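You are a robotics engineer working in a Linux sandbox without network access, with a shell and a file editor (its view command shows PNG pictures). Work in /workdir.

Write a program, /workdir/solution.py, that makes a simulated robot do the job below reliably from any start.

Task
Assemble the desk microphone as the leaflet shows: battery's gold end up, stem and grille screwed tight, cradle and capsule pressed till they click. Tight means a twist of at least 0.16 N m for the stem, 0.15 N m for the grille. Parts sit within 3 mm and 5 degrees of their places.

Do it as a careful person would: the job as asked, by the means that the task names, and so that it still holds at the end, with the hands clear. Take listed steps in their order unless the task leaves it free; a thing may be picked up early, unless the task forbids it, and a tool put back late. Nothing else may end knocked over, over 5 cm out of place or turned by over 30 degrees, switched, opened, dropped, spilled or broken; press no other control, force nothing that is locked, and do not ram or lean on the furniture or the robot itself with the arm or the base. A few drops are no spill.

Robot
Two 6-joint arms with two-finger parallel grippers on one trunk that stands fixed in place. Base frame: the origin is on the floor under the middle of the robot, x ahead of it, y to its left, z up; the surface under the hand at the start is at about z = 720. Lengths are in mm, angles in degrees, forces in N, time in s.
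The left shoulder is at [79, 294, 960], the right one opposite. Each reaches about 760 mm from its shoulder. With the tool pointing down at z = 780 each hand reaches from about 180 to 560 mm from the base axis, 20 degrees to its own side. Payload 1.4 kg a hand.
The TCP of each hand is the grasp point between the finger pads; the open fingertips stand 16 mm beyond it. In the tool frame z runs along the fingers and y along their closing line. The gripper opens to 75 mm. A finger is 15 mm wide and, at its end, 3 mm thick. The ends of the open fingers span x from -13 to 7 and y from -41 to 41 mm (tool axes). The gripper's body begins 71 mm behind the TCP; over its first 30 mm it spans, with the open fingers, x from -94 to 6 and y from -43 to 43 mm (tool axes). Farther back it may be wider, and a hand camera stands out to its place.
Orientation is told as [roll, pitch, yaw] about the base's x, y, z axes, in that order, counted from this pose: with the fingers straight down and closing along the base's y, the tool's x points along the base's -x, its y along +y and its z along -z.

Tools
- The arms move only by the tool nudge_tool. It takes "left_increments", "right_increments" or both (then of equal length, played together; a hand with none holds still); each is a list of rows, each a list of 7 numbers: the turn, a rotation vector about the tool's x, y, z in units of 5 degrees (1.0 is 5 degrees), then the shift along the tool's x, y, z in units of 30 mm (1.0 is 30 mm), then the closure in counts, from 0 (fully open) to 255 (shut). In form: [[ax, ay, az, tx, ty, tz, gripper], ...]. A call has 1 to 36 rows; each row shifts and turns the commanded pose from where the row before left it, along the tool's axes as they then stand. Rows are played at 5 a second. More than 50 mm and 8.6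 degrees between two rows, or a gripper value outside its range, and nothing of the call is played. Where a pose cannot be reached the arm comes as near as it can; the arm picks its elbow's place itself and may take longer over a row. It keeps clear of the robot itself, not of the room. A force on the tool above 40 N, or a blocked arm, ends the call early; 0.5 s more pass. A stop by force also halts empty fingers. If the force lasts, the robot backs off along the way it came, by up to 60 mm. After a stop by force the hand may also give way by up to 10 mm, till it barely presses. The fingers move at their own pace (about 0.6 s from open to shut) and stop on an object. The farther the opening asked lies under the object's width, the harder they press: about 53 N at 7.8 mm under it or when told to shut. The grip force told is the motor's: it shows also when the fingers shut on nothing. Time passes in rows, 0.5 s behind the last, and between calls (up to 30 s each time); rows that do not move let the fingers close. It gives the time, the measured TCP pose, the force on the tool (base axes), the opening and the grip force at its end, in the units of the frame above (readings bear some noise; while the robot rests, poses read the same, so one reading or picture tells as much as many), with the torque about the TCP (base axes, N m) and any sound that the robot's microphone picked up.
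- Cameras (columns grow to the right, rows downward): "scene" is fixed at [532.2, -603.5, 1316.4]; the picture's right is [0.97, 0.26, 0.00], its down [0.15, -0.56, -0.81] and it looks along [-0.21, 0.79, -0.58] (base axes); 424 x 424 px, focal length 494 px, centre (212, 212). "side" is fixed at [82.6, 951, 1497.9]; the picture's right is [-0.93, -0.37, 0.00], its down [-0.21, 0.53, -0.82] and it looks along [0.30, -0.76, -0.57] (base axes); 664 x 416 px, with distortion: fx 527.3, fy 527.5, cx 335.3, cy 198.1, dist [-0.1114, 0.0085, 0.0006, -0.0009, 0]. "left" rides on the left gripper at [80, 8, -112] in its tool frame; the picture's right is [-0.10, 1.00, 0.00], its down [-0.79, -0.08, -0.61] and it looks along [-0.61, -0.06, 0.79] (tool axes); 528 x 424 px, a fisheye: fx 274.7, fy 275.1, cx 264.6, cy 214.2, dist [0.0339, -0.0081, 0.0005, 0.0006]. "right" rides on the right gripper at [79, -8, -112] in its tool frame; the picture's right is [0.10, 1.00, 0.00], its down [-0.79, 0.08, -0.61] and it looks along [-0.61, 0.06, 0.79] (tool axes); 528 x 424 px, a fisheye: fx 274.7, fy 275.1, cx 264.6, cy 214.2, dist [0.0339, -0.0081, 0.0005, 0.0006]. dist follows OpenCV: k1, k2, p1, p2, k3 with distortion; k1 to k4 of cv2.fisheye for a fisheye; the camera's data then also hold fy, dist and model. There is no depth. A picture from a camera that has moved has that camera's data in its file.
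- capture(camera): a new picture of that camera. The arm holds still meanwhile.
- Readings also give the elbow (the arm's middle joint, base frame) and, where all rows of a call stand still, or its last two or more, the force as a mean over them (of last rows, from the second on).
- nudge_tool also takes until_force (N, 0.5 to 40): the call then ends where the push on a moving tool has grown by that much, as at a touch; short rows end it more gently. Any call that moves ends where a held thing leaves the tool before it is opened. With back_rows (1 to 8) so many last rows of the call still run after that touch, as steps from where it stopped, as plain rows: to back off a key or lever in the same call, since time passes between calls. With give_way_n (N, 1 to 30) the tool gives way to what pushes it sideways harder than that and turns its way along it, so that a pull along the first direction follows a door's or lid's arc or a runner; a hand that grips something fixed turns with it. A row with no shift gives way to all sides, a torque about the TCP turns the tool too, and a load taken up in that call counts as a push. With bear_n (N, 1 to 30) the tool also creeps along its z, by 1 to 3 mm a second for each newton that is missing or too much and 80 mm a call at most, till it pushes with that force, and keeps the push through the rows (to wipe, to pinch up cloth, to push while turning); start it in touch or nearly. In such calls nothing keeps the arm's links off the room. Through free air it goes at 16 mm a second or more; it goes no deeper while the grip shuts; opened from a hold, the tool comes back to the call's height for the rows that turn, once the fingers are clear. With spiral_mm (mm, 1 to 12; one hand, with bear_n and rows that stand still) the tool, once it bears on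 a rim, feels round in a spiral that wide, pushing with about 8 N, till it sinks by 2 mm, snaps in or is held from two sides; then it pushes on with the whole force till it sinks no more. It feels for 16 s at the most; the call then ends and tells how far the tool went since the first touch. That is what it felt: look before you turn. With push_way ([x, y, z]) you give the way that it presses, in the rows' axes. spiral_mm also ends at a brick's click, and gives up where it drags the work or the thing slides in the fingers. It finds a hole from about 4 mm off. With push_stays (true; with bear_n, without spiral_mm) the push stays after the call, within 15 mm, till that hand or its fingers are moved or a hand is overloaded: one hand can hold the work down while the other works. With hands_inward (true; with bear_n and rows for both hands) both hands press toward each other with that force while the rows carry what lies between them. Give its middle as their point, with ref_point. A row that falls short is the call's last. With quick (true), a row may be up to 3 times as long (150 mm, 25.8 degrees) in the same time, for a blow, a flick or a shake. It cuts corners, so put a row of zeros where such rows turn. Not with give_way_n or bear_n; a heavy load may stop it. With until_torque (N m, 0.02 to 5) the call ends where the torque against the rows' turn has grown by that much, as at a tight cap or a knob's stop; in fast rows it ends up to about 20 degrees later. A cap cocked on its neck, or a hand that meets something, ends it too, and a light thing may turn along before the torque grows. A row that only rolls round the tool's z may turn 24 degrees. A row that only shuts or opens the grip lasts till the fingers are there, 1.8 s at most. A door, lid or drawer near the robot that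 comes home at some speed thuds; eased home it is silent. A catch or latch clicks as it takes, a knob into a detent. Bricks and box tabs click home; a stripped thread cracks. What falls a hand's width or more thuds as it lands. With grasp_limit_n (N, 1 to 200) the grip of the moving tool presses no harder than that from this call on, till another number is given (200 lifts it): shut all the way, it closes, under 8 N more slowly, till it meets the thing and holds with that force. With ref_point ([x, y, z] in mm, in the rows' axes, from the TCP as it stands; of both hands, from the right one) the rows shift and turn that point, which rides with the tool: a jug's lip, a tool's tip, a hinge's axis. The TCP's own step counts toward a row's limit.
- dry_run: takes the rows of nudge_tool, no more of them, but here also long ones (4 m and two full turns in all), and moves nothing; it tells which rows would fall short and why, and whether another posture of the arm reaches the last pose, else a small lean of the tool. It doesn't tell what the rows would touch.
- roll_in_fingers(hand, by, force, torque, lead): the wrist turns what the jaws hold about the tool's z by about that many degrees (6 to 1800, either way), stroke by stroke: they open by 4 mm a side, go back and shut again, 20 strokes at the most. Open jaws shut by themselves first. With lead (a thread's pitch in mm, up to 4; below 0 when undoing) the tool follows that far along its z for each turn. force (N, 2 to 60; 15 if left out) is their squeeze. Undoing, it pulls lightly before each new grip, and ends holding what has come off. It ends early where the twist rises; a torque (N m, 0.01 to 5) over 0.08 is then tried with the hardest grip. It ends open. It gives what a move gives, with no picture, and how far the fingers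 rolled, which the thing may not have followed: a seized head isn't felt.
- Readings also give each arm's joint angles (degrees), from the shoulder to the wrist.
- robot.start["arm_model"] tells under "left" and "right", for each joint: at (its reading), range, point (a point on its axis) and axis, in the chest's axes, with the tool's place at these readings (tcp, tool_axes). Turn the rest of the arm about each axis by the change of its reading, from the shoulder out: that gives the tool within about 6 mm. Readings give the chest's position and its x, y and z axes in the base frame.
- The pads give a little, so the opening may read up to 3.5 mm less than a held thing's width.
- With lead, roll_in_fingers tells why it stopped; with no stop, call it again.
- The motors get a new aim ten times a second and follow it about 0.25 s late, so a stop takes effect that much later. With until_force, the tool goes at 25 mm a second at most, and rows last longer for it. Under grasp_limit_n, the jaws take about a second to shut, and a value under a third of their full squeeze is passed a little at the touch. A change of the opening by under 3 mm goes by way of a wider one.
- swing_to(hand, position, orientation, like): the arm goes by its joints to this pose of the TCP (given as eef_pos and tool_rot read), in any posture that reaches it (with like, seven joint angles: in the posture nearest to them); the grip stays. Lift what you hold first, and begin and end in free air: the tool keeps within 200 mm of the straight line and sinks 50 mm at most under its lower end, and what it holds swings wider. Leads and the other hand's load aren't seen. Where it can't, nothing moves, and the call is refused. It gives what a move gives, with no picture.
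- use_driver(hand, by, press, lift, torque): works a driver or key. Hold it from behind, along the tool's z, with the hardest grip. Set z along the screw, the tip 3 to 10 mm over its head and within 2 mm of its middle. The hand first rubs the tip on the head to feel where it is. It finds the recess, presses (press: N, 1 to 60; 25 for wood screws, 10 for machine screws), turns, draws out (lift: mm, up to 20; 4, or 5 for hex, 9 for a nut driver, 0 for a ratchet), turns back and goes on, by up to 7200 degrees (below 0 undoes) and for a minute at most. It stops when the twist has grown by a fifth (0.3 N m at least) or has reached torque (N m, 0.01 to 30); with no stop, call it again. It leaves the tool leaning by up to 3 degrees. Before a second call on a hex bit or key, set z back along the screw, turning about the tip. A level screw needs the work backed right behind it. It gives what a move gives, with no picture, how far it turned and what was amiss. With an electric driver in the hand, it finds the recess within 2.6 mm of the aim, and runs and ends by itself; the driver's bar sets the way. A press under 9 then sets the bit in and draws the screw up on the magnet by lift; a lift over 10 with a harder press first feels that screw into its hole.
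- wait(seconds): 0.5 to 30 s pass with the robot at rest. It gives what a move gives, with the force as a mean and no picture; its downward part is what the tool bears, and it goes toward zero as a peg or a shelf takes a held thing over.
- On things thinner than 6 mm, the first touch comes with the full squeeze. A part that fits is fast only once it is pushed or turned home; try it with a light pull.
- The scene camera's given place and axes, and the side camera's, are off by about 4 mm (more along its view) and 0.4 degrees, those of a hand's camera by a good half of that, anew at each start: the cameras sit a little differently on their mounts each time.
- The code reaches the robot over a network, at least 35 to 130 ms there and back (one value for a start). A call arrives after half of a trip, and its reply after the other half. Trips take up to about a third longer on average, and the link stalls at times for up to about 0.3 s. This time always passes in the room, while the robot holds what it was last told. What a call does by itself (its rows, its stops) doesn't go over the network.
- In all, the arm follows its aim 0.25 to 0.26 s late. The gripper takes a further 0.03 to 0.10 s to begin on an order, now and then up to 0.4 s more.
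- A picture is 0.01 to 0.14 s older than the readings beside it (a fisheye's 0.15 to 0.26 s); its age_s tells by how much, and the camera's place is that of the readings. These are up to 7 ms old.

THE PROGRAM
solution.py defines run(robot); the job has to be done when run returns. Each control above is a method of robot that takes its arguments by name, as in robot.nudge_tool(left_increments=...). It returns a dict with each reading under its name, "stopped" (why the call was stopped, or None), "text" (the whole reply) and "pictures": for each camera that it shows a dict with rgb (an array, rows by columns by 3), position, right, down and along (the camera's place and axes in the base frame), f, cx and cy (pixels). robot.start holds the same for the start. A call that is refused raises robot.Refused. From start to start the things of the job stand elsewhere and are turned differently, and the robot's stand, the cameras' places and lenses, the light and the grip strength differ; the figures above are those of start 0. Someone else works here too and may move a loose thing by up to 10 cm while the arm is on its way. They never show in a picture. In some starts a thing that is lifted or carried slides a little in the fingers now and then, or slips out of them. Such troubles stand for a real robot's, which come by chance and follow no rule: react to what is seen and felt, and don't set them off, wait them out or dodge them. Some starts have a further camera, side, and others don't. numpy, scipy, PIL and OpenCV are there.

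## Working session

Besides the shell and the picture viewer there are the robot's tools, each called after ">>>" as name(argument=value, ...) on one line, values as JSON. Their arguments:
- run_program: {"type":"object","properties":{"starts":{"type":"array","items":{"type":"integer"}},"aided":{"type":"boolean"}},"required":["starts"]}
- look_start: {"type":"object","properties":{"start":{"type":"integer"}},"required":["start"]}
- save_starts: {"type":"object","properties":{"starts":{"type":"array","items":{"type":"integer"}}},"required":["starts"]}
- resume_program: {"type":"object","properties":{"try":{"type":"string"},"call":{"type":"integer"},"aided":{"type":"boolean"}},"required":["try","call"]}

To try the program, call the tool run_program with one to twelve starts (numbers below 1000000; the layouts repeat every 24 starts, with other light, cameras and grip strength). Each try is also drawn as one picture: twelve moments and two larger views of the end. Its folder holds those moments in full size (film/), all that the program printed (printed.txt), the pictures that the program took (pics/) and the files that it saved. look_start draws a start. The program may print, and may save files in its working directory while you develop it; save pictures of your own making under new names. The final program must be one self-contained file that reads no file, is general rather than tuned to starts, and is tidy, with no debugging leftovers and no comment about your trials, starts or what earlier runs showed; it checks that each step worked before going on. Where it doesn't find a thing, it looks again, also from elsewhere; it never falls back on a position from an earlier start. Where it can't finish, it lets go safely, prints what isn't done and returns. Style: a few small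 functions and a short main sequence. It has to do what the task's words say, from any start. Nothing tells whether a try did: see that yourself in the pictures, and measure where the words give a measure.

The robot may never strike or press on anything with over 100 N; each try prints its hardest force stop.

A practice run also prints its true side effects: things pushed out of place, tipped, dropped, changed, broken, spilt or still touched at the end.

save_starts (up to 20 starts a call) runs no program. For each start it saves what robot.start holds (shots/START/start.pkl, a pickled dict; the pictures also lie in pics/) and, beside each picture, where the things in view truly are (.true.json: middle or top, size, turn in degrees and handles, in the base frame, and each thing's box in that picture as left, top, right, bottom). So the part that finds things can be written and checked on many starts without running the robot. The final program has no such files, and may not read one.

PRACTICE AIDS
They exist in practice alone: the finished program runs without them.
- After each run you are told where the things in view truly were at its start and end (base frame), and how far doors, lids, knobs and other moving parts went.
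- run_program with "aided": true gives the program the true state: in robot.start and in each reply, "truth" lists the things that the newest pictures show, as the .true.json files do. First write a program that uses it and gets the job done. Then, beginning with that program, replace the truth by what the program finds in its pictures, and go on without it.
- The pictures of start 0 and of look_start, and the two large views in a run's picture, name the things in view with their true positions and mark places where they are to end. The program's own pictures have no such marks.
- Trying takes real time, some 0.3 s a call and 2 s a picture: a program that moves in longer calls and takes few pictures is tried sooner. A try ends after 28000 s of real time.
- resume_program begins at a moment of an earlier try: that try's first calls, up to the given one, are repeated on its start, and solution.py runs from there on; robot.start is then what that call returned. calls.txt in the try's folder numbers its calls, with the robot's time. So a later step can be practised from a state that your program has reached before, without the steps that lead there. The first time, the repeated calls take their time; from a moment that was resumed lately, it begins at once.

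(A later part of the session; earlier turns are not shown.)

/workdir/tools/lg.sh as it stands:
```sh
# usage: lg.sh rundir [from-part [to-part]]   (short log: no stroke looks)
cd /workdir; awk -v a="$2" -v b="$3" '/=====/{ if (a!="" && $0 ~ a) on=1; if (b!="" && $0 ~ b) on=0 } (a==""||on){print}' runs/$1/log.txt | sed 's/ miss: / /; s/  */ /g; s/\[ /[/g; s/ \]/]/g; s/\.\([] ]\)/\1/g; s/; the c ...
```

```bash
cd /workdir; W=250 sh tools/lg.sh 053_start66 stem cradle | sed -n 12,75p;  W=250 sh tools/lg.sh 053_start66 body battery
```

```text
 21 look6 l stem 0.58/0.58 miss:shie true [413 81 0 20 0] est [414.6 81.9 0]
 21 search holder known present 1.10 share 0.80 best 0.67 [362.7 90.2] [450 91 4 -90 0]
 26 look7 l stem 0.48/0.39 true [413 81 0 20 0] est [414.3 82.1 0]
 32 reached l p54 h35 [0.1 0.4 0.1] [-0 -0.2 0.2] push -0.4
 33 held w24.8
 36 look8 l slide 0.67/0.74 [-1 1 5] stem 0.56/0.51 true [410 85 21 20 0] est [411.5 86.1 21.5]
 40 look9 l slide 0.76/0.84 [-0 1 4] stem 0.74/0.62 true [-0.5 1] z58 tilt1 yaw-45 | est [-0.8 0.7] z58.5 tilt1
 41 view p40 h90 d244 
 47 look10 l slide 1.43/1.55 [0 -1 4] TAKEN side 0.69/0.58 stem 0.80/0.88 miss:caps true [-0.5 1] z58 tilt2 yaw-45 | est [-1.6 1.5] z58.0 tilt4
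 54 look11 l slide 1.57/1.58 [-0 0 -0] side 0.65/0.36 stem 0.79/0.84 true [2.5 1] z44 tilt2 yaw-45 | est [1.3 1.6] z44.7 tilt1
 62 look12 l slide 1.44/1.54 [-1 1 4] TAKEN side 0.64/0.32 stem 0.76/0.80 miss:shie true [2.5 0] z35 tilt1 yaw-42 | est [1.5 -0] z35.3 tilt3
 69 press p60 h-31 32.6/1 29.5/1 29.0/2 27.1/-5 23.4/4 23.9/-6 23.3/7 off [-1.6 -0.5] lag [-2.1 0.8 -10.8]
 69 press p60 h-31 off [-1.6 -0.5] lag [-2.1 0.8 -10.8]
 76 look13 l side 0.56/0.62 stem 0.64/0.64 true [0.5 0] z24 tilt0 yaw-43 | est [0.1 -0.2] z24.1 tilt0
 79 screw right p10 95..-75 angle 2600
 84 look14 r settle 0.4/0.0 stem 0.58/0.61 true [0.5 0] z24 tilt0 yaw-43 | est [0.1 -0.2] z24.1 tilt0
 89 look15 r stem 0.65/0.70 true [0.5 0] z24 tilt0 yaw-43 | est [0.1 -0.3] z24.1 tilt0
 93 reached r p10 h95 [-0.2 0.3 -0.5] [0.1 -0.2 -0] push 0.1
 99 stroke 169 T[8 -6 4] F[2.5 0.7 4.4] foot [409 -40 0 -90 0] 
101 look16 r settle 1.2/0.1 stem 0.63/0.72 true [-0.5 0] z23 tilt0 yaw147 | est [0.2 -0.3] z23.1 tilt0
107 stroke 169 T[8 0 5] F[-3.4 -3.1 5.7] foot [409 -40 0 -90 0] 
109 look17 r settle 1.3/0.1 stem 0.61/0.66 true [-0.5 0] z23 tilt0 yaw-22 | est [0.2 -0.2] z22.4 tilt0
115 stroke 169 T[-4 -7 9] F[-6.1 -6 4.9] foot [409 -40 0 -90 0] 
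117 look18 r settle 0.6/0.1 stem 0.62/0.68 true [-0.5 0] z22 tilt0 yaw169 | est [0.2 -0.2] z21.6 tilt0
123 stroke 169 T[16 -4 8] F[0.5 -1.9 3.6] foot [409 -40 0 -90 0] 
125 look19 r stem 0.62/0.71 true [-0.5 0] z21 tilt0 yaw-1 | est [0.3 -0.2] z20.9 tilt0
131 stroke 169 T[-1 3 9] F[5.4 1.3 3.9] foot [409 -40 0 -90 0] 
133 look20 r settle 1.2/0.1 stem 0.61/0.64 true [-0.5 0] z21 tilt0 yaw-173 | est [0.3 -0.2] z20.1 tilt0
139 stroke 170 T[12 -2 12] F[-6.2 -7.2 4.5] foot [409 -40 0 -90 0] 
141 look21 r settle 0.7/0.1 stem 0.60/0.66 true [-0.5 0] z20 tilt0 yaw17 | est [0.3 -0.2] z19.5 tilt0
147 stroke 170 T[2 12 13] F[0.5 -2.6 4.4] foot [409 -40 0 -90 0] 
149 look22 r settle 0.5/0.1 stem 0.56/0.60 true [0.5 0] z19 tilt0 yaw-154 | est [0.3 -0.2] z18.8 tilt0
155 stroke 169 T[5 -11 7] F[3.1 -2 5.1] foot [409 -40 0 -90 0] 
157 look23 r stem 0.55/0.57 true [0.5 0] z19 tilt0 yaw35 | est [0.3 -0.3] z18.1 tilt0
 [160] stopped in row 19 (right hand): the held thing left the tool
stem: stopped in row 19 (right hand): the held thing left the tool
162 screw right p10 115..-55 angle 2600
167 look24 r stem 0.61/0.59 true [0.5 0] z18 tilt0 yaw-31 | est [0.1 -0.2] z18.3 tilt0
172 look25 r stem 0.66/0.67 true [0.5 0] z18 tilt0 yaw-31 | est [0 -0.3] z18.3 tilt0
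178 reached r p10 h116 [-0.3 0.3 1.2] [-0 -0.3 -0.1] push 0.9
 [181] stopped in row 18 (right hand): the held thing left the tool
stem: stopped in row 18 (right hand): the held thing left the tool
183 screw right p10 125..-45 angle 2600
188 look26 r stem 0.59/0.63 miss:shie true [0.5 0] z18 tilt0 yaw-43 | est [0 -0.3] z18.4 tilt0
193 look27 r stem 0.65/0.62 true [0.5 0] z18 tilt0 yaw-43 | est [0.1 -0.3] z18.4 tilt0
198 reached r p10 h125 [-0.3 -0.3 -0.2] [-0.4 -0.2 -0.2] push 0.5
 [201] stopped in row 2 (right hand): the torque grew by the amount asked
203 stroke 2 STOP T[0 -10 -21] F[1.7 1 -0.2] foot [409 -39 0 -91 0] 
205 look28 r stem 0.65/0.63 true [0.5 0.2] z18 tilt0 yaw-42 | est [0 -0.4] z18.5 tilt1
 [208] stopped in row 4 (right hand): the torque grew by the amount asked
210 stroke slow 1 STOP T[1 -1 5] F[-0.4 0.5 0.2] foot [409 -39 0 -91 0] 
212 look29 r settle 1.4/0.2 stem 0.65/0.67 true [0.5 0.2] z18 tilt0 yaw-43 | est [0.2 -0.3] z18.5 tilt0
216 look30 r settle 0.8/0.1 stem 0.61/0.71 true [0.5 0.2] z18 tilt0 yaw-43 | est [0.4 -0.3] z18.9 tilt1
286 ===== body t=0 foot [409 -39 0 -91 0]
286 plan 0.97 right p0 h15 z50 w42
293 look39 r body 0.65/0.70 miss:stem true [405 -207 0 -33 0] est [406.5 -208.9 0]
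298 look40 r body 0.67/0.70 true [405 -207 0 -33 0] est [406.6 -208.9 0]
302 reached r p0 h15 [-0.1 -0.3 -0.2] [0.4 -0 0.1] push 1.6
303 held w40.7
306 look41 r slide 0.81/0.82 [-0 1 0] body 0.67/0.66 true [402 -208 17 -33 0] est [403.5 -210 17.3]
 [308] stopped in row 10 (right hand): the held thing left the tool
body: stopped in row 10 (right hand): the held thing left the tool
312 look42 r - 
312 MOVED body [402 -208 17 -33 0] [388 -191 0 -51 0]
312 search body present 0.00 share 1.00 best 1.61 [389.9 -191.8] [388 -191 0 -51 0]
312 plan 0.96 right p0 h5 z50 w42
317 look43 r body 0.71/0.66 miss:gril true [388 -191 0 -51 0] est [390.4 -192.4 0]
322 look44 r body 0.68/0.56 true [388 -191 0 -51 0] est [390.3 -192.4 0]
326 reached r p0 h5 [-0.5 -0.5 -0.5] [0.1 -0.1 0.3] push 1.8
327 held w41.4
330 look45 r slide 0.86/0.87 [-0 0 0] body 0.67/0.66 true [386 -192 18 -51 1] est [386.9 -193.7 18.3]
334 look46 r slide 1.02/1.02 [1 -1 -0] body 0.71/0.64 miss:batt true [-1.5 -1.8] z121 tilt1 yaw-117 | est [-1.7 -2.4] z122.3 tilt2
335 view p40 h-15 d319 
341 look47 r slide 1.94/1.96 [0 -1 -0] side 0.66/0.67 body 0.72/0.70 miss:batt true [-1.5 -1.8] z121 tilt1 yaw-117 | est [-1.6 -1.6] z122.9 tilt2
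347 look48 r slide 1.89/1.90 [-1 1 0] side 0.63/0.67 body 0.73/0.67 true [0.5 1.2] z109 tilt0 yaw-117 | est [0.1 1.5] z110.4 tilt0
357 look49 r slide 2.02/2.02 [0 -0 1] side 0.68/0.69 body 0.73/0.69 miss:batt true [1.5 0.2] z100 tilt0 yaw-117 | est [0.5 0.7] z101.2 tilt0
370 press p0 h-61 100.0/-1 93.6/0 92.5/0 88.9/-0 82.8/-1 79.3/-1 75.2/-1 72.1/-1 71.5/1 71.3/1 71.2/4 70.7/2 71.1/4 off [-1 0.7] lag [0.3 0.4 -11.1]
370 press p0 h-61 off [-1 0.7] lag [0.3 0.4 -11.1]
377 look50 r side 0.74/0.59 body 0.72/0.75 true [0.5 0.2] z71 tilt0 yaw-117 | est [0.7 0.2] z72.0 tilt0
```

```bash
cd /workdir; grep -B6 -A6 "kept from" runs/053_start62/log.txt | cut -c1-260;  grep -B8 -A6 "kept from" runs/053_start80/log.txt | cut -c1-260; grep -B4 -A6 "isn't where" runs/053_start65/log.txt runs/053_start62/log.txt runs/053_start78/log.txt -h | cut -c1-200
```

```text
163  stroke  158  T[ 6.  1. 31.] F[-0.8 -1.6  5.8] foot [264.  19.   0.  93.   0.] 
165  look23 l stem 0.37/0.39 miss: true [0.5 0.6] z18 tilt0 yaw-162 | est [0.1 0. ] z17.6 tilt0
  [168] stopped in row 3 (left hand): the torque grew by the amount asked; the commanded pose is now the measured one
170  stroke  6 STOP T[  2.  -2. -14.] F[ 2.6 -1.   0.1] foot [264.  19.   0.  93.   0.] 
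172  look24 l stem 0.34/0.35 miss: true [0.5 0.6] z18 tilt0 yaw-165 | est [ 0.1 -0.1] z17.2 tilt0
  [176] left hand out of reach, approached as far as the arm can: row 7 (row 7: joint 6 at its end (1 is at the shoulder); short by 3.0 mm and 4.0 degrees)
stem: the left arm is kept from going there
178 screw left p0 -60..-105 angle 2600
184  look25 l stem 0.64/0.71 miss:shie true [0.5 0.6] z18 tilt0 yaw-156 | est [ 0.1 -0. ] z17.6 tilt0
184   search grille known present 0.91 share 0.95 best 0.79 [378.9  87.3] [400.  87.   0.  19.   0.]
187  look26 l settle 0.5/0.3 stem 0.60/0.69 miss: true [0.5 0.6] z18 tilt0 yaw-156 | est [0.1 0. ] z17.7 tilt0
191 reached l p0 h-60 [ 0.1  0.6 -0.5] [0.1 0.1 0.4] push 0.9
  [194] stopped in row 3 (left hand): the torque grew by the amount asked; the commanded pose is now the measured one
242 held w52.2
245  look36 l slide 1.06/1.10 [-2. -0.  6.] crad 0.67/0.62 miss:shie true [359. 187.  20.  27.   1.] est [359.6 186.6  21. ]
249  look37 l slide 1.15/1.16 [ 0.  6. -2.] crad 0.43/0.23! miss: true [-0.1 -1.1] z86 tilt2 yaw-7 | est [-0.5 -1.6] z93.2 tilt0
250 view p40 h45 d326 
256  look38 l slide 2.21/2.20 [ 0.  6. -3.] side 0.73/0.52 crad 0.71/0.70 miss: true [ 0.9 -1.1] z86 tilt2 yaw-7 | est [-0.2 -1.3] z87.2 tilt2
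263  look39 l slide 2.17/2.18 [ 0. -0. -1.] side 0.72/0.51 crad 0.72/0.71 miss: true [0.9 2.9] z78 tilt1 yaw-6 | est [0.7 2.4] z78.6 tilt1
270  look40 l slide 2.13/2.14 [ 0.  0. -0.] side 0.68/0.45 crad 0.71/0.70 miss: true [ 0.9 -0.1] z72 tilt0 yaw-7 | est [ 0.  -0.1] z72.5 tilt1
  [273] left hand out of reach, approached as far as the arm can: row 1 (row 1: the arm would meet the other arm; short by 4.0 mm and 0.0 degrees)
cradle: the left arm is kept from going there
278  look41 l slide 1.11/1.12 [ 0. -0.  0.] crad 0.73/0.69 miss: true [-1.1  1.9] z85 tilt1 yaw-7 | est [-1.8  1.7] z85.5 tilt1
279 view p40 h45 d364 
285  look42 l slide 2.12/2.16 [ 0.  0. -1.] side 0.72/0.49 crad 0.73/0.71 miss: true [-1.1  1.9] z85 tilt1 yaw-7 | est [-1.7  1.6] z85.7 tilt1
292  look43 l slide 2.23/2.23 [ 0. -0. -0.] side 0.71/0.51 crad 0.73/0.73 miss: true [1.9 0.9] z81 tilt1 yaw-7 | est [1.8 0.6] z81.7 tilt0
300  look44 l slide 2.16/2.17 [ 0. -0. -0.] side 0.69/0.46 crad 0.73/0.69 miss: true [ 1.9 -0.1] z70 tilt0 yaw-7 | est [1.2 0.3] z70.7 tilt0
  [305] heard: snap
644 plan 0.74 left p40 h-50 z34 w44
651  look85 l gril 0.28/0.18! miss: true [ 478. -108.    0.   86.    0.] est [ 464.3 -162.5    0. ]
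651 MOVED grille [ 464. -160.    0.   85.    0.] [ 478. -108.    0.   86.    0.]
651   search grille known present 0.65 share 0.91 best 1.05 [ 470.1 -109.5] [ 478. -108.    0.   86.    0.]
grille: the grille isn't where it was
658  look86 r settle 0.6/0.0 - miss: 
658   search grille  present 0.00 share 1.00 best 1.45 [ 477.3 -112.8] [ 478. -108.    0.   86.    0.]
658 plan 0.73 left p40 h-35 z34 w44
666  look87 l gril 0.54/0.65 miss: true [ 478. -108.    0.   86.    0.] est [ 480.1 -110.4    0. ]
666   search grille known present 0.96 share 0.91 best 0.98 [ 480.1 -106. ] [ 478. -108.    0.   86.    0.]
671  look88 l settle 0.5/0.0 gril 0.56/0.59 miss: true [ 478. -108.    0.   86.    0.] est [ 480.1 -110.2    0. ]
--
464 plan 0.89 right p-12 h-90 z25 w35
472  look62 r slee 0.12/0.07! miss: true [ 470. -252.    0. -168.    0.] est [ 409.8 -223.9    0. ]
472 MOVED sleeve [ 413. -223.    0. -168.    0.] [ 470. -252.    0. -168.    0.]
472   search sleeve known present 0.35 share 1.00 best 1.37 [ 475.1 -250. ] [ 470. -252.    0. -168.    0.]
sleeve: the sleeve isn't where it was
472 plan 0.68 right p0 h-50 z25 w35
477  look63 r settle 0.5/0.0 slee 0.82/1.00 miss: true [ 470. -252.    0. -168.    0.] est [ 465.5 -255.1    0. ]
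482  look64 r settle 0.6/0.1 slee 0.81/0.96 miss: true [ 470. -252.    0. -168.    0.] est [ 465.6 -255.1    0. ]
487 reached r p0 h-50 [-0.2 -0.2 -0.6] [ 0.5 -0.2 -0.4] push 0.8
488 held w34.1
491  look65 r slide 1.23/1.24 [-0. -0.  0.] slee 0.75/0.94 miss: true [ 465. -251.   22. -168.    1.] est [ 460.9 -253.6   23.3]
--
480  look62 l slee 0.15/0.07! miss:stem true [570. 252.   0.  73.   0.] est [559.8 192.3   0. ]
480 MOVED sleeve [556. 192.   0.  73.   0.] [570. 252.   0.  73.   0.]
482  look63 l slee 0.16/0.06! miss:stem true [570. 252.   0.  73.   0.] est [559.8 192.3   0. ]
482   search sleeve known present 0.44 share 1.00 best 0.00  [570. 252.   0.  73.   0.]
sleeve: the sleeve isn't where it was
489  look64 l - miss: 
489   search sleeve  present 0.00 share 1.00 best 1.51 [574.7 252. ] [570. 252.   0.  73.   0.]
489 plan 0.71 left p40 h-55 z23 w35
494  look65 l slee 0.72/0.89 miss: true [570. 252.   0.  73.   0.] est [573.5 252.1   0. ]
494   search grille known present 0.98 share 0.90 best 0.78 [495.9 308.3] [ 424. -132.    0.   59.    0.]
499  look66 l settle 0.6/0.1 slee 0.68/0.82 miss: true [570. 252.   0.  73.   0.] est [573.4 252.1   0. ]
```

```bash
cd /workdir; sed -n 170,178p runs/053_start62/calls.txt; grep -E "screw|stroke" runs/053_start62/log.txt | head -24 | cut -c1-120; for r in runs/053_* runs/051_start{25,63,64,70,74,79}; do echo "## $r"; awk '/=====/{on=($0 ~ "grille")} on&&/ screw /{print} on&&/ stroke /{s=$0; sub(/T\[.*body/,"body",s); getline; t=$0; sub(/.* true \[[^]]*\]/,"",t); print s, t}' $r/log.txt | sed 's/  */ /g' | cut -c1-110 | tail -6; done
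```

```text
170 278.0 s nudge_tool
171 279.1 s wait
172 279.1 s capture
173 280.3 s nudge_tool
174 281.9 s nudge_tool
175 290.5 s nudge_tool
176 292.4 s nudge_tool
177 293.4 s nudge_tool
178 295.6 s nudge_tool
 77 screw left p0 55..-105 angle 2600
 99  stroke  159  T[15. -1.  5.] F[ 1.  -3.6  5.6] foot [264.  19.   0.  93.   0.] 
107  stroke  160  T[31. 12.  9.] F[ 0.  -2.7  8.4] foot [264.  19.   0.  93.   0.] 
115  stroke  159  T[20.  4.  8.] F[ 1.2 -2.5  4.9] foot [264.  19.   0.  93.   0.] 
123  stroke  159  T[23.  8.  6.] F[ 1.5 -4.2  4.8] foot [264.  19.   0.  93.   0.] 
131  stroke  160  T[ 8. 13.  6.] F[-0.4 -2.1  6.2] foot [264.  19.   0.  93.   0.] 
139  stroke  160  T[13. 10.  8.] F[ 1.  -3.9  5.2] foot [264.  19.   0.  93.   0.] 
147  stroke  159  T[19.  2. 10.] F[-0.8 -3.9  4.2] foot [264.  19.   0.  93.   0.] 
155  stroke  160  T[ 8. -1. 10.] F[-1.2 -2.5  5.3] foot [264.  19.   0.  93.   0.] 
163  stroke  158  T[ 6.  1. 31.] F[-0.8 -1.6  5.8] foot [264.  19.   0.  93.   0.] 
170  stroke  6 STOP T[  2.  -2. -14.] F[ 2.6 -1.   0.1] foot [264.  19.   0.  93.   0.] 
178 screw left p0 -60..-105 angle 2600
196  stroke  8 STOP T[ 2. 13. -9.] F[0.  1.8 1.7] foot [264.  19.   0.  94.   0.] 
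203  stroke slow 10 STOP T[3. 3. 1.] F[-0.2  0.8  0.8] foot [263.  19.   0.  94.   0.] 
606 screw left p0 50..-120 angle 1563
629  stroke  169  T[21. 11.  9.] F[ 1.5 -5.4  6.2] foot [263.  19.   0.  94.   0.] body [174.   0.]
637  stroke  169  T[23.  9.  8.] F[-0.8  0.9  6.5] foot [263.  19.   0.  94.   0.] body [171.   0.]
645  stroke  169  T[18. 24.  9.] F[ 2.3 -5.4  7.7] foot [263.  19.   0.  94.   0.] body [168.   0.]
653  stroke  169  T[27. 10.  8.] F[ 1.3 -5.1  7.4] foot [263.  19.   0.  94.   0.] body [166.   0.]
661  stroke  169  T[10. 19.  7.] F[ 0.1 -3.7  6.9] foot [263.  19.   0.  94.   0.] body [162.   0.]
669  stroke  169  T[14. 11.  8.] F[-0.8  0.2  4.6] foot [263.  19.   0.  94.   0.] body [160.   0.]
677  stroke  169  T[16.  7. 16.] F[-1.2 -1.   7.2] foot [263.  19.   0.  94.   0.] body [56.  0.]
685  stroke  169  T[ 9. 12. 12.] F[ 0.5 -1.2  5.6] foot [263.  19.   0.  94.   0.] body [-111.    0.]
693  stroke  169  T[15.  5. 13.] F[-0.8 -1.9  6.3] foot [263.  19.   0.  94.   0.] body [80.  0.]
## runs/053_start62
677 stroke 169 body [56. 0.] z134 tilt0 yaw-122 | est [0.2 0.5] z133.7 tilt0
685 stroke 169 body [-111. 0.] z134 tilt0 yaw70 | est [0.2 0.5] z133.4 tilt0
693 stroke 169 body [80. 0.] z134 tilt0 yaw-99 | est [0.2 0.5] z133.6 tilt0
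701 stroke 169 body [-86. 0.] z133 tilt0 yaw93 | est [0.2 0.4] z133.4 tilt0
727 screw left p40 -70..-110 angle 600
747 stroke slow 18 STOP body [-87. 2.] z133 tilt2 yaw77 | est [-0.1 -0.2] z132.6 tilt0
## runs/053_start65
903 stroke 69 body [-147. 0.] z134 tilt0 yaw128 | est [-0.5 0.8] z133.5 tilt0
911 stroke 70 body [143. 0.] z134 tilt0 yaw58 | est [-0.6 0.8] z133.6 tilt0
919 stroke 69 body [73. 0.] z134 tilt0 yaw-12 | est [-0.6 0.8] z133.6 tilt0
945 screw left p40 -65..-80 angle 600
966 stroke slow 14 body [73. 1.] z133 tilt1 yaw-25 | est [-0.4 1.2] z134.0 tilt0
973 stroke slow 3 STOP body [73. 1.] z133 tilt1 yaw-28 | est [-0.3 1.2] z134.2 tilt0
## runs/053_start66
719 stroke 169 body [-136. 0.] z134 tilt0 yaw16 | est [ 0.1 -0.1] z134.1 tilt0
727 stroke 169 body [117. 0.] z134 tilt0 yaw-152 | est [0.1 0. ] z133.7 tilt0
735 stroke 170 body [-52. 0.] z134 tilt0 yaw38 | est [-0. -0.] z133.6 tilt0
743 stroke 169 body [140. 0.] z134 tilt0 yaw-130 | est [-0. -0.] z133.5 tilt0
766 screw left p40 -55..-100 angle 600
786 stroke slow 20 STOP body [140. 1.] z133 tilt1 yaw-150 | est [0.1 1.1] z134.2 tilt1
## runs/053_start78
741 stroke 105 body [-106. 0.] z134 tilt0 yaw5 | est [-0.7 0.2] z133.4 tilt0
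749 stroke 105 body [151. 0.] z134 tilt0 yaw-100 | est [-0.7 0.2] z133.7 tilt0
757 stroke 105 body [46. 0.] z134 tilt0 yaw155 | est [-0.7 0.3] z133.5 tilt0
765 stroke 104 body [-59. 0.] z134 tilt0 yaw50 | est [-0.8 0.3] z133.4 tilt0
791 screw left p40 -55..-95 angle 600
811 stroke slow 23 STOP body [-60. 1.] z133 tilt1 yaw26 | est [-0.2 0.9] z133.9 tilt0
## runs/053_start80
788 stroke 140 body [42. 0.] z134 tilt0 yaw-98 | est [0.6 0.4] z133.2 tilt0
796 stroke 139 body [-96. 0.] z134 tilt0 yaw122 | est [0.6 0.3] z133.0 tilt0
804 stroke 140 body [125. 0.] z134 tilt0 yaw-18 | est [0.7 0.3] z133.1 tilt0
812 stroke 140 body [-13. 0.] z134 tilt0 yaw-157 | est [0.6 0.3] z133.0 tilt0
839 screw left p40 -70..-110 angle 600
858 stroke slow 20 STOP body [-13. 0.] z133 tilt0 yaw-177 | est [0.3 0.2] z133.5 tilt0
## runs/053_start85
648 stroke 169 body [-89. 0.] z133 tilt0 yaw-126 | est [ 0.1 -0.4] z134.3 tilt0
656 stroke 169 body [101. 0.] z134 tilt0 yaw65 | est [ 0.1 -0.3] z134.3 tilt0
664 stroke 169 body [-68. 0.] z134 tilt0 yaw-105 | est [ 0. -0.3] z134.2 tilt0
672 stroke 169 body [123. 0.] z133 tilt0 yaw86 | est [ 0.1 -0.3] z134.5 tilt0
700 screw right p0 20..-20 angle 600
719 stroke slow 19 STOP body [123. 1.] z133 tilt1 yaw67 | est [0.2 0.1] z133.8 tilt0
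## runs/051_start25
986 stroke 90 body [103. 0.] z134 tilt0 yaw-60 | est [1. 0.6] z132.2 tilt0
994 stroke 90 body [12. 0.] z134 tilt0 yaw-151 | est [0.9 0.6] z132.1 tilt0
1002 stroke 90 body [-78. 0.] z134 tilt0 yaw119 | est [0.9 0.6] z132.2 tilt0
1027 screw left p40 -65..-85 angle 600
1051 stroke slow 19 body [-79. 1.] z133 tilt1 yaw100 | est [-0.4 0.8] z134.1 tilt1
1058 stroke slow 7 STOP body [-79. 2.] z133 tilt2 yaw94 | est [0. 0.8] z134.8 tilt0
## runs/051_start63
1007 stroke 85 body [-28. 0.] z134 tilt0 yaw22 | est [0.5 0.4] z132.8 tilt0
1015 stroke 85 body [-108. 0.] z134 tilt0 yaw-64 | est [0.4 0.4] z132.7 tilt0
1023 stroke 85 body [167. 0.] z134 tilt0 yaw-149 | est [0.4 0.5] z132.7 tilt0
1051 screw left p40 -65..-85 angle 600
1075 stroke slow 20 body [167. 0.] z133 tilt0 yaw-169 | est [0.1 0.7] z133.3 tilt0
1082 stroke slow 5 STOP body [167. 1.] z133 tilt1 yaw-174 | est [0.4 0.8] z133.5 tilt0
## runs/051_start64
624 stroke 170 body [77. 0.] z134 tilt0 yaw131 | est [-0.1 -0.4] z134.3 tilt1
632 stroke 169 body [74. 0.] z134 tilt0 yaw-38 | est [-0.1 -0.3] z133.8 tilt1
640 stroke 169 body [-37. 0.] z134 tilt0 yaw152 | est [ 0.1 -0.3] z133.5 tilt1
648 stroke 169 body [155. 0.] z134 tilt0 yaw-17 | est [ 0.1 -0.2] z133.6 tilt1
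673 screw right p0 20..-20 angle 600
693 stroke slow 22 STOP body [155. 0.] z133 tilt0 yaw-38 | est [-0. 0.1] z133.7 tilt0
## runs/051_start70
691 stroke 169 body [-88. 0.] z133 tilt0 yaw-69 | est [-0. -0.1] z134.5 tilt1
699 stroke 169 body [104. 0.] z134 tilt0 yaw122 | est [-0.1 -0. ] z134.9 tilt1
707 stroke 169 body [-66. 0.] z134 tilt0 yaw-48 | est [-0.1 -0.1] z134.6 tilt1
715 stroke 169 body [125. 0.] z134 tilt0 yaw143 | est [-0.1 -0. ] z134.7 tilt1
743 screw right p40 105..85 angle 600
765 stroke slow 20 STOP body [124. 1.] z133 tilt1 yaw122 | est [ 0.5 -1.5] z134.8 tilt1
## runs/051_start74
792 stroke 85 body [-54. 0.] z134 tilt0 yaw65 | est [ 0.1 -0. ] z133.3 tilt0
800 stroke 85 body [-139. 0.] z134 tilt0 yaw-20 | est [ 0.1 -0. ] z133.3 tilt0
808 stroke 85 body [136. 0.] z134 tilt0 yaw-106 | est [-0. -0.] z133.2 tilt0
816 stroke 85 body [50. 0.] z134 tilt0 yaw169 | est [-0. -0.] z133.4 tilt0
840 screw left p40 -60..-90 angle 600
861 stroke slow 25 STOP body [49. 1.] z133 tilt1 yaw144 | est [0.4 1.6] z133.9 tilt1
## runs/051_start79
650 stroke 169 body [116. 0.] z134 tilt0 yaw-63 | est [-0. -0.3] z134.4 tilt1
658 stroke 169 body [8. 0.] z134 tilt0 yaw127 | est [ 0. -0.5] z134.1 tilt1
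666 stroke 169 body [-161. 0.] z134 tilt0 yaw-41 | est [ 0.1 -0.6] z133.8 tilt1
674 stroke 169 body [30. 0.] z134 tilt0 yaw149 | est [ 0.1 -0.6] z134.1 tilt1
700 screw right p40 100..55 angle 600
720 stroke slow 24 STOP body [30. 1.] z133 tilt1 yaw127 | est [ 0.2 -0.6] z133.8 tilt1
```

```bash
cd /workdir; cat > solution.py <<'EOF'
def run(robot):
    print(robot.start['text'][:900])
    print(robot.wait(seconds=0.5)['text'][:500])
EOF
```

```text
(no output)
```

>>> resume_program(try="053_start62", call=175, aided=true)

```text
start 62: the program ran to its end; ended at 292 s after 1 calls; force stops 0; side effects: mic stem is still touched; picture: runs/054_start62/film.png
truly, at the start (base frame, mm): cast foot middle [264.0, 19.0, 735.0], turned 93.0 degrees; microphone body middle [218.0, -212.0, 755.0], turned 150.0 degrees; battery middle [332.0, -161.0, 745.0], turned -168.0 degrees; foam sleeve middle [413.0, -223.0, 736.0], turned -168.0 degrees; pop shield middle [350.0, 141.0, 812.0], turned -90.0 degrees; stem middle [205.0, -101.0, 744.0], turned -130.0 degrees; shock cradle middle [275.0, 234.0, 740.0], turned 69.0 degrees; capsule middle [268.0, 113.0, 736.0], turned -67.0 degrees; grille middle [400.0, 87.0, 743.0], turned 19.0 degrees; leaflet middle [519.0, 10.0, 867.0], turned -90.0 degrees; link plug middle [360.0, 315.0, 740.0], turned -90.0 degrees; camera bracket middle [250.0, 377.0, 725.0], turned -94.0 degrees; lock pin middle [364.0, 380.0, 727.0], turned -90.0 degrees; lock pin middle [364.0, 435.0, 727.0], turned -90.0 degrees; thumb nut middle [211.0, 510.0, 733.0], turned -90.0 degrees
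truly, at the end (base frame, mm): cast foot middle [264.0, 19.0, 735.0], turned 93.0 degrees; microphone body middle [218.0, -212.0, 755.0], turned 150.0 degrees; battery middle [332.0, -161.0, 745.0], turned -168.0 degrees; foam sleeve middle [413.0, -223.0, 736.0], turned -168.0 degrees; pop shield middle [350.0, 141.0, 812.0], turned -90.0 degrees; stem middle [253.0, 19.0, 762.0], turned -173.0 degrees; shock cradle middle [275.0, 234.0, 740.0], turned 69.0 degrees; capsule middle [268.0, 113.0, 736.0], turned -67.0 degrees; grille middle [400.0, 87.0, 743.0], turned 19.0 degrees; leaflet middle [519.0, 10.0, 867.0], turned -90.0 degrees; link plug middle [360.0, 315.0, 740.0], turned -90.0 degrees; camera bracket middle [250.0, 377.0, 725.0], turned -94.0 degrees; lock pin middle [364.0, 380.0, 727.0], turned -90.0 degrees; lock pin middle [364.0, 435.0, 727.0], turned -90.0 degrees
t: 290.5
left_eef_pos: [250.2, 3.3, 767.7]
left_tool_rot: [-3.6, 1.6, 46.8]
left_force: [-0.2, 6.1, 19.2]
left_torque: [0.21, 0.16, 0.18]
left_width: 24.8
left_grip_force: 49.7
left_joint angles: [49.7, 30.4, 0.0, 119.4, 26.6, 88.8, 96.5]
left_elbow: [159.1, 183.0, 1188.1]
right_eef_pos: [231.2, -414.4, 986.1]
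right_tool_rot: [-1.6, -3.8, -1.5]
right_force: [-0.1, -0.9, -0.1]
right_torque: [0.0, -0.05, -0.01]
right_width: 38.7
right_grip_force: 0.1
right_joint angles: [-28.4, -9.9, 0.0, 111.7, 74.1, 89.7, -26.9]
right_elbow: [38.0, -288.0, 1219.9]
left joints allow a turn about the tool's z of: [0.0, -20.0]
chest position: [-0.1, -0.1, 960.1]
chest axes: [[1.0, 0.0, 0.0002], [0.0, 1.0, -0.0001], [-0.0002, 0.0001, 1.0]]
t: 291.5
left_eef_pos: [250.2, 3.3, 767.7]
left_tool_rot: [-3.6, 1.6, 46.7]
left_force: [-1.4, 6.3, 19.0]
left_mean force: [-0.75, 5.94, 19.14]
left_torque: [0.19, 0.16, 0.21]
left_width: 24.8
left_grip_force: 49.6
left_joint angles: [49.7, 30.4, 0.0, 119.3, 26.6, 88.8, 96.4]
left_elbow: [159.1, 183.0, 1188.1]
right_eef_pos: [231.2, -414.4, 986.1]
right_tool_rot: [-1.6, -3.8, -1.5]
right_force: [-0.2, 0.8, 1.1]
right_mean force: [-0.22, -0.3, 0.05]
right_torque: [0.02, -0.02, 0.04]
right_width:
```

```bash
cd /workdir && wc -l src/*.py tools/mic.py && cat src/h_job.py
```

```text
   206 src/a_geom.py
   268 src/b_vision.py
   120 src/c_arm.py
   214 src/d_move.py
   143 src/e_find.py
   175 src/f_world.py
   124 src/g_plan.py
   339 src/h_job.py
  1589 tools/mic.py
  3178 total


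# ------------------------------------------------------------------------------- handling

PECKS = [(0, 0), (-1.5, 0), (1.5, 0), (0, 1.5), (0, -1.5), (-3.5, 0), (3.5, 0)]  # ahead of the hand, and aside
LOOKOUTS = [np.array((x, y, TABLE_Z)) for x in (330, 470, 610) for y in (0, 220, -220)]


def height_of(body):
    return body.pose[2, 3] - TABLE_Z


def find(world, needed):
    """Looks round till all that matters is known, first where a lost thing last stood."""
    def missing():
        loose = [world.things[name] for name in PATCHES if name not in ("holder", "leaflet")]
        if world.things["shield"].root is not world.things["foot"]:
            loose += [world.things[name] for name in ("holder", "shield", "leaflet")]
        return [body for body in loose if not body.known]

    for world.lenience in (0, 0.08, 0.16):
        for place in [body.pose[:3, 3] for body in missing() if body.pose[2, 3]] + LOOKOUTS:
            arm, pose = world.outlook(place) if missing() else (None, None)
            if arm:
                arm.other.travel(arm.other.rest)
                arm.travel(pose)
                world.survey(arm)
        lost = [body.name for body in (needed, needed.root, world.things["foot"], world.things["shield"]) if not body.known]
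        if not lost:
            world.lenience = 0
            return
    raise Trouble(f"the {lost[0]} is nowhere to be seen")


def check_on(arm, body):
    """Looks whether the body is still where it was, and searches for all that isn't."""
    before = body.pose
    arm.world.survey(arm)
    if not body.root.known or norm(body.pose[:3, 3] - before[:3, 3]) > 15:
        raise Trouble(f"the {body.root.name} isn't where it was")


def reach(arm, body, grip, beside=None):
    """Brings the open fingers round a body, correcting their way by pictures."""
    way = ways_out(arm, body, (body.pose @ grip.local)[None], grip.width, beside)[1][0]
    arm.set_grip(grip.width + SPARE)
    arm.travel(frame(HOVER * way) @ body.pose @ grip.local)
    check_on(arm, body)
    arm.grip, arm.retreat = grip, frame(HOVER * way) @ body.pose @ grip.local
    arm.creep(frame(16 * way) @ body.pose @ grip.local, -way, pace=20, near=8)
    arm.world.look(arm)
    if not body.seen:
        check_on(arm, body)
    arm.creep(body.pose @ grip.local, -way)
    if apart(body.pose @ grip.local, arm.pose)[0] > 5:
        raise Trouble(f"the fingers don't get round the {body.name}")


def shut(arm, body, squeeze):
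    arm.set_grip(0, grasp_limit_n=squeeze)
    if arm.width < arm.grip.width / 2 and not (body.seen and body.parent):
        body.lose()
    if not -5 < arm.width - arm.grip.width < 2.5:
        raise Trouble(f"the fingers haven't got hold of the {body.name}")


def take_hold(arm, body):
    """Grips the body, which then rides between the pads."""
    shut(arm, body, PARTS[body.name].squeeze)
    miss = inv(arm.pose) @ body.pose @ arm.grip.local
    body.put(arm.kin, frame(miss[:3, 3] * (1, 0, 1), turn_of(miss) * Y) @ inv(arm.grip.local), np.zeros(6))
    body.slacken((0.8, 0.3, 0.6, 0.5, 0.5, 0.5))
    arm.held = body


def let_go(arm, parent, pose, spread):
    """Opens the fingers, leaving what they held at this pose on its parent."""
    arm.relax()
    way = ways_out(arm, arm.held, arm.pose[None], arm.grip.width, (arm.other.pose, 75))[1][0]
    arm.held.put(parent, inv(parent.pose) @ pose if parent else pose, spread)
    arm.held, arm.retreat = None, frame(HOVER * way) @ arm.pose
    withdraw(arm)
    arm.world.look(arm, arm.other)


def withdraw(arm):
    """Takes the hand back to where it last waited; a load that has slipped out counts as lost."""
    if arm.held and arm.width < arm.grip.width / 2:
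        arm.held.lose()
        arm.held = None
    if arm.retreat is not None:
        goal, arm.retreat = arm.retreat, None
        arm.relax()
        if not arm.held:
            arm.set_grip(arm.grip.width + SPARE)
        arm.follow(goal[None], 7, 5)


def pick(world, body):
    """Lifts a part with a grip that also suits its place. Returns the arm."""
    part = PARTS[body.name]
    lift = LIFT + (part.entry - part.rest) * (body.root is world.things["foot"])
    _, arm, grip = plan_grip(world, body, seat_of(world, body.name, part.rest), part.entry - part.rest + LIFT)
    if arm is None:
        raise Trouble("there is no room to take hold of it")
    arm.other.travel(arm.other.rest)
    reach(arm, body, grip)
    take_hold(arm, body)
    arm.retreat = raised(arm.pose, lift)
    withdraw(arm)
    if arm.width < grip.width / 2:
        raise Trouble("it has slipped out")
    world.look(arm)
    return arm


def is_home(body, height, clicks):
    """Whether a part is down at a height, with all catches up to it clicked in."""
    return height_of(body) < height and clicks >= CLICKS[body.name]


def align(arm, mate, seat, entry, rest):
    """Carries the held part to right over the height where it meets a mate, while the other arm
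    watches from the side; seat(height) is the part's pose there."""
    body, local, watcher = arm.held, arm.held.local, arm.other
    watcher.travel(watcher.rest)
    arm.travel(seat(entry + LIFT) @ inv(local))
    check_on(arm, mate)
    watcher.set_grip(75)
    watcher.travel(arm.world.side_view(arm, seat(entry + 5)[:3, 3], seat(rest - 15) @ inv(body.local)))
    watcher.kin.doubt(3)
    arm.world.look(arm, watcher)
    for above in (14, 6, 6, 6):
        if (apart(inv(local), inv(body.local)) > (12, 5)).any():
            raise Trouble("it has slid in the fingers")
        arm.retreat = seat(entry + LIFT) @ inv(body.local)
        arm.creep(seat(entry + above) @ inv(body.local), -Z, near=above / 8)
        arm.world.look(arm, watcher)
        if above < 10 and norm((seat(0) - body.pose)[:2, 3]) < 1.2:
            break


def lower(arm, seat, entry, rest):
    """Lowers the held part, feeling for its way in, and pushes it harder once it has entered."""
    body, across = arm.held, arm.pose[:3, 1]
    for ahead, aside in PECKS:
        shift = frame(ahead * np.cross(across, Z) + aside * across)
        goal = shift @ seat(rest - 5 * (body.name != "battery" or rest == 0)) @ inv(body.local)
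        if ahead or aside:
            arm.relax()
            arm.follow((shift @ seat(max(height_of(body), entry) + 8) @ inv(body.local))[None], 7, 5)
        arm.creep(goal, -Z, pace=4, push=4)
        if height_of(body) < rest + max(0.6 * (entry - rest), 3.5):
            return arm.creep(goal, -Z, pace=4, push=10, done=lambda: is_home(body, rest + 2, arm.world.clicks))
    raise Trouble("it doesn't go in")


def place(world, arm):
    """Carries the held part over its place, lowers it onto its mate and lets go."""
    body, foot = arm.held, world.things["foot"]
    part, turns = PARTS[body.name], grips_of(body.name)[1]
    mate, grip = world.things[part.mate], arm.grip._replace(local=inv(body.local))
    turn, room = best_pose(arm, body, seat_of(world, body.name, part.rest) @ turns, grip, part.entry - part.rest + LIFT)
    if room < 0.1 or grip.cost >= MAKESHIFT or body.tries > 2:
        set_down(world, arm)
        raise Trouble("it needs another grip")
    aside = frame(RANDOM.normal(0, 0.4 * body.tries, 3) * (1, 1, 0))

    def seat(height):
        return aside @ seat_of(world, body.name, height) @ turns[turn]

    align(arm, mate, seat, part.entry, part.rest)
    body.tries += 1
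    foot.slacken_own((1, 1, 0, 0, 0, 1))
    lower(arm, seat, part.entry, part.rest)
    drop = max(height_of(body) - part.rest, 0) / 2 + (part.rest - part.seat) * (body.name == "battery")
    let_go(arm, mate, inv(aside) @ seat(max(height_of(body), part.rest) - drop), (0.3, 0.3, 1.5 + drop / 2, 0.5, 0.5, 0))


def set_down(world, arm):
    """Stands the held part on a bare spot, or the shield back in its holder."""
    body = arm.held
    holder, entry, rest = (world.things["holder"], 16.2, 4) if body.name == "shield" else (None, 0, 0)
    spots = holder.pose[None] if holder else frame(world.bare_spots(6))
    poses = (spots[:, None] @ grips_of(body.name)[1]).reshape(-1, 4, 4)
    index, room = best_pose(arm, body, raised(poses, rest), arm.grip._replace(local=inv(body.local)), entry + LIFT)
    if room <= 0:
        raise Trouble(f"there is no room to set the {body.name} down")

    def seat(height):
        return raised((holder.pose @ inv(spots[0]) if holder else np.eye(4)) @ poses[index], height)

    align(arm, holder or body, seat, entry, rest)
    lower(arm, seat, entry, rest)
    body.tries = 0
    let_go(arm, holder, seat(rest), (0.5, 0.5, 0.3, 2.5, 2.5, 3) if holder else 2 * body.freedom)


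# ------------------------------------------------------------------------------ fastening

def press_home(world, body):
    """Presses a part that isn't yet down on its seat, or under which a catch hasn't clicked."""
    part = PARTS[body.name]
    if height_of(body) < part.seat - 4:
        body.put(body.parent, body.local @ frame((part.seat - height_of(body)) * Z), (0.5, 0.5, 1, 0.5, 0.5, 0))
    if not (body.seen and is_home(body, part.seat + 2.5, world.clicks)):
        _, arm, grip = plan_grip(world, body)
        if arm is None:
            raise Trouble("there is no room to press it")
        arm.other.travel(arm.other.rest)
        reach(arm, body, grip)
        shut(arm, body, part.squeeze)
        arm.creep(raised(body.pose, part.seat - 8 - height_of(body)) @ grip.local, -Z, pace=4, push=14)
        body.slacken_own((0.3, 0.3, abs(height_of(body) - part.seat) + 1, 0.5, 0.5, 0))
        withdraw(arm)
        world.look(arm)
        if body.name == "sleeve" and world.clicks < CLICKS["capsule"]:
            set_down(world, pick(world, body))
            fit(world, world.things["capsule"])
            raise Trouble("the capsule under it had to be pressed again")
        if not is_home(body, part.seat + 3, world.clicks):
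            raise Trouble("it isn't home")


def stroke(arm, body, strokes, height, slow, depth):
    """Grips, bears down by aiming so much lower, turns clockwise and opens. Returns the angle
    turned and whether the twist stopped it."""
    def tools(first, last, pace, level):
        headings = np.linspace(first, last, int(abs(last - first) / pace) + 2)
        return frame((*body.pose[:2, 3], level)) @ grip_at(0, strokes.pitch, headings)

    shut(arm, body, 200 if slow else 30)
    start, last = arm.pose, max(strokes.last, strokes.first - 50) if slow else strokes.last
    aims = arm.aims_for(tools(strokes.first, last, 1.5 if slow else 6.5, (start @ frame(8 * Z))[2, 3] - depth))
    arm.play(aims[:1], 6)
    stopped = arm.play(aims[1:], until_torque=0.35 if slow else 0.2)
    turned = -turn_of(arm.pose @ inv(start))[2]
    arm.relax()
    arm.set_grip(arm.grip.width + SPARE)
    body.root.slacken_own((0.7, 0.7, 0, 0, 0, 1))
    body.nudge(-np.clip(height_of(body) - PARTS[body.name].seat, 0, THREAD * max(turned, 0) / 360) * np.eye(6)[2])
    body.slacken_own((0.1, 0.1, 0.7, 0.2, 0.2, 0))
    arm.follow(tools(strokes.first - max(turned, 8), strokes.first, 7.5, body.pose[2, 3] + height)[1:])
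    return turned, stopped


def screw(world, body, strokes, height, angle, beside=None):
    """Turns a part stroke by stroke, by an angle at most. Returns whether it has come tight."""
    arm, slow, tight = strokes.arm, beside is not None, False
    if arm is None:
        raise Trouble("there is no room to turn it")
    local = inv(body.pose) @ frame(body.pose[:3, 3]) @ grip_at(height, strokes.pitch, strokes.first)
    reach(arm, body, Grip(local, PARTS[body.name].width, 0), beside)
    while angle > 0 and not tight:
        turned, stopped = stroke(arm, body, strokes, height, slow, 28 if slow and not beside else 11)
        angle, tight, slow = angle - max(turned, 20), slow and stopped, stopped or beside is not None
        world.look(arm)
    withdraw(arm)
    body.slacken_own((0.1, 0.1, 1.5, 0.2, 0.2, 0))
    world.look(arm)
    return tight


def screw_alone(world, body, angle):
    strokes = plan_strokes(body, world.arms, PARTS[body.name].grip + 2, 170)
    if strokes.arm:
        strokes.arm.other.travel(strokes.arm.other.rest)
    return screw(world, body, strokes, PARTS[body.name].grip + 2, angle)


def screw_stem(world, stem):
    if not screw_alone(world, stem, 2600) or height_of(stem) > PARTS["stem"].seat + 2.5:
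        raise Trouble("it hasn't come tight on its seat")


def screw_grille(world, grille):
    """Runs the grille down, and tightens it while the other hand keeps the body from turning."""
    body = world.things["body"]
    screw_alone(world, grille, 400 * (height_of(grille) - PARTS["grille"].seat))
    _, arm, grip, strokes = plan_steadying(world, body, grille)
    if arm is None:
        raise Trouble("there is no room for two hands")
    arm.other.travel(arm.other.rest)
    reach(arm, body, grip)
    shut(arm, body, 200)
    body.slacken_own((0.3, 0.3, 0.3, 1, 1, 0))
    tight = screw(world, grille, strokes, 33, 600, (arm.pose, arm.width))
    arm.other.travel(arm.other.rest)
    withdraw(arm)
    body.slacken_own((0.3, 0.3, 0.3, 1, 1, 0))
    world.look(arm)
    arm.travel(arm.rest)
    if world.clicks < CLICKS["grille"]:
        press_home(world, grille)
    if not tight or height_of(grille) > PARTS["grille"].seat + 2.5:
        raise Trouble("it hasn't come tight on its seat")


# -------------------------------------------------------------------------------- the job

def fit(world, body):
    """Puts a part in its place and fastens it, trying again from wherever a try has left it."""
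    for world.failures in range(12):
        try:
            for arm in sorted(world.arms, key=lambda arm: -arm.pose[2, 3]):
                withdraw(arm)
            find(world, body)
            if body.root is not world.things["foot"]:
                place(world, next((arm for arm in world.arms if arm.held), None) or pick(world, body))
            return {"stem": screw_stem, "grille": screw_grille}.get(body.name, press_home)(world, body)
        except (Trouble, world.robot.Refused) as trouble:
            print(f"{body.name}: {trouble}")
    raise Trouble(f"the {body.name} can't be fitted")


def clear_hands(world):
    """Sets down what is still held and takes both hands away."""
    for arm in sorted(world.arms, key=lambda arm: -arm.pose[2, 3]) * 3:
        try:
            withdraw(arm)
            if arm.held:
                set_down(world, arm)
            arm.travel(arm.rest)
        except (Trouble, world.robot.Refused) as trouble:
            print(f"{arm.side} hand: {trouble}")


def run(robot):
    world, left = World(robot), list(PARTS)
    try:
        for arm in world.arms:
            world.survey(arm, robot.start["pictures"][arm.side])
        while left:
            fit(world, world.things[left[0]])
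            left.pop(0)
    except (Trouble, robot.Refused) as trouble:
        print(f"Stopped: {trouble}")
    clear_hands(world)
    print(f"Not done: {', '.join(left)}" if left else "The microphone is assembled.")
```

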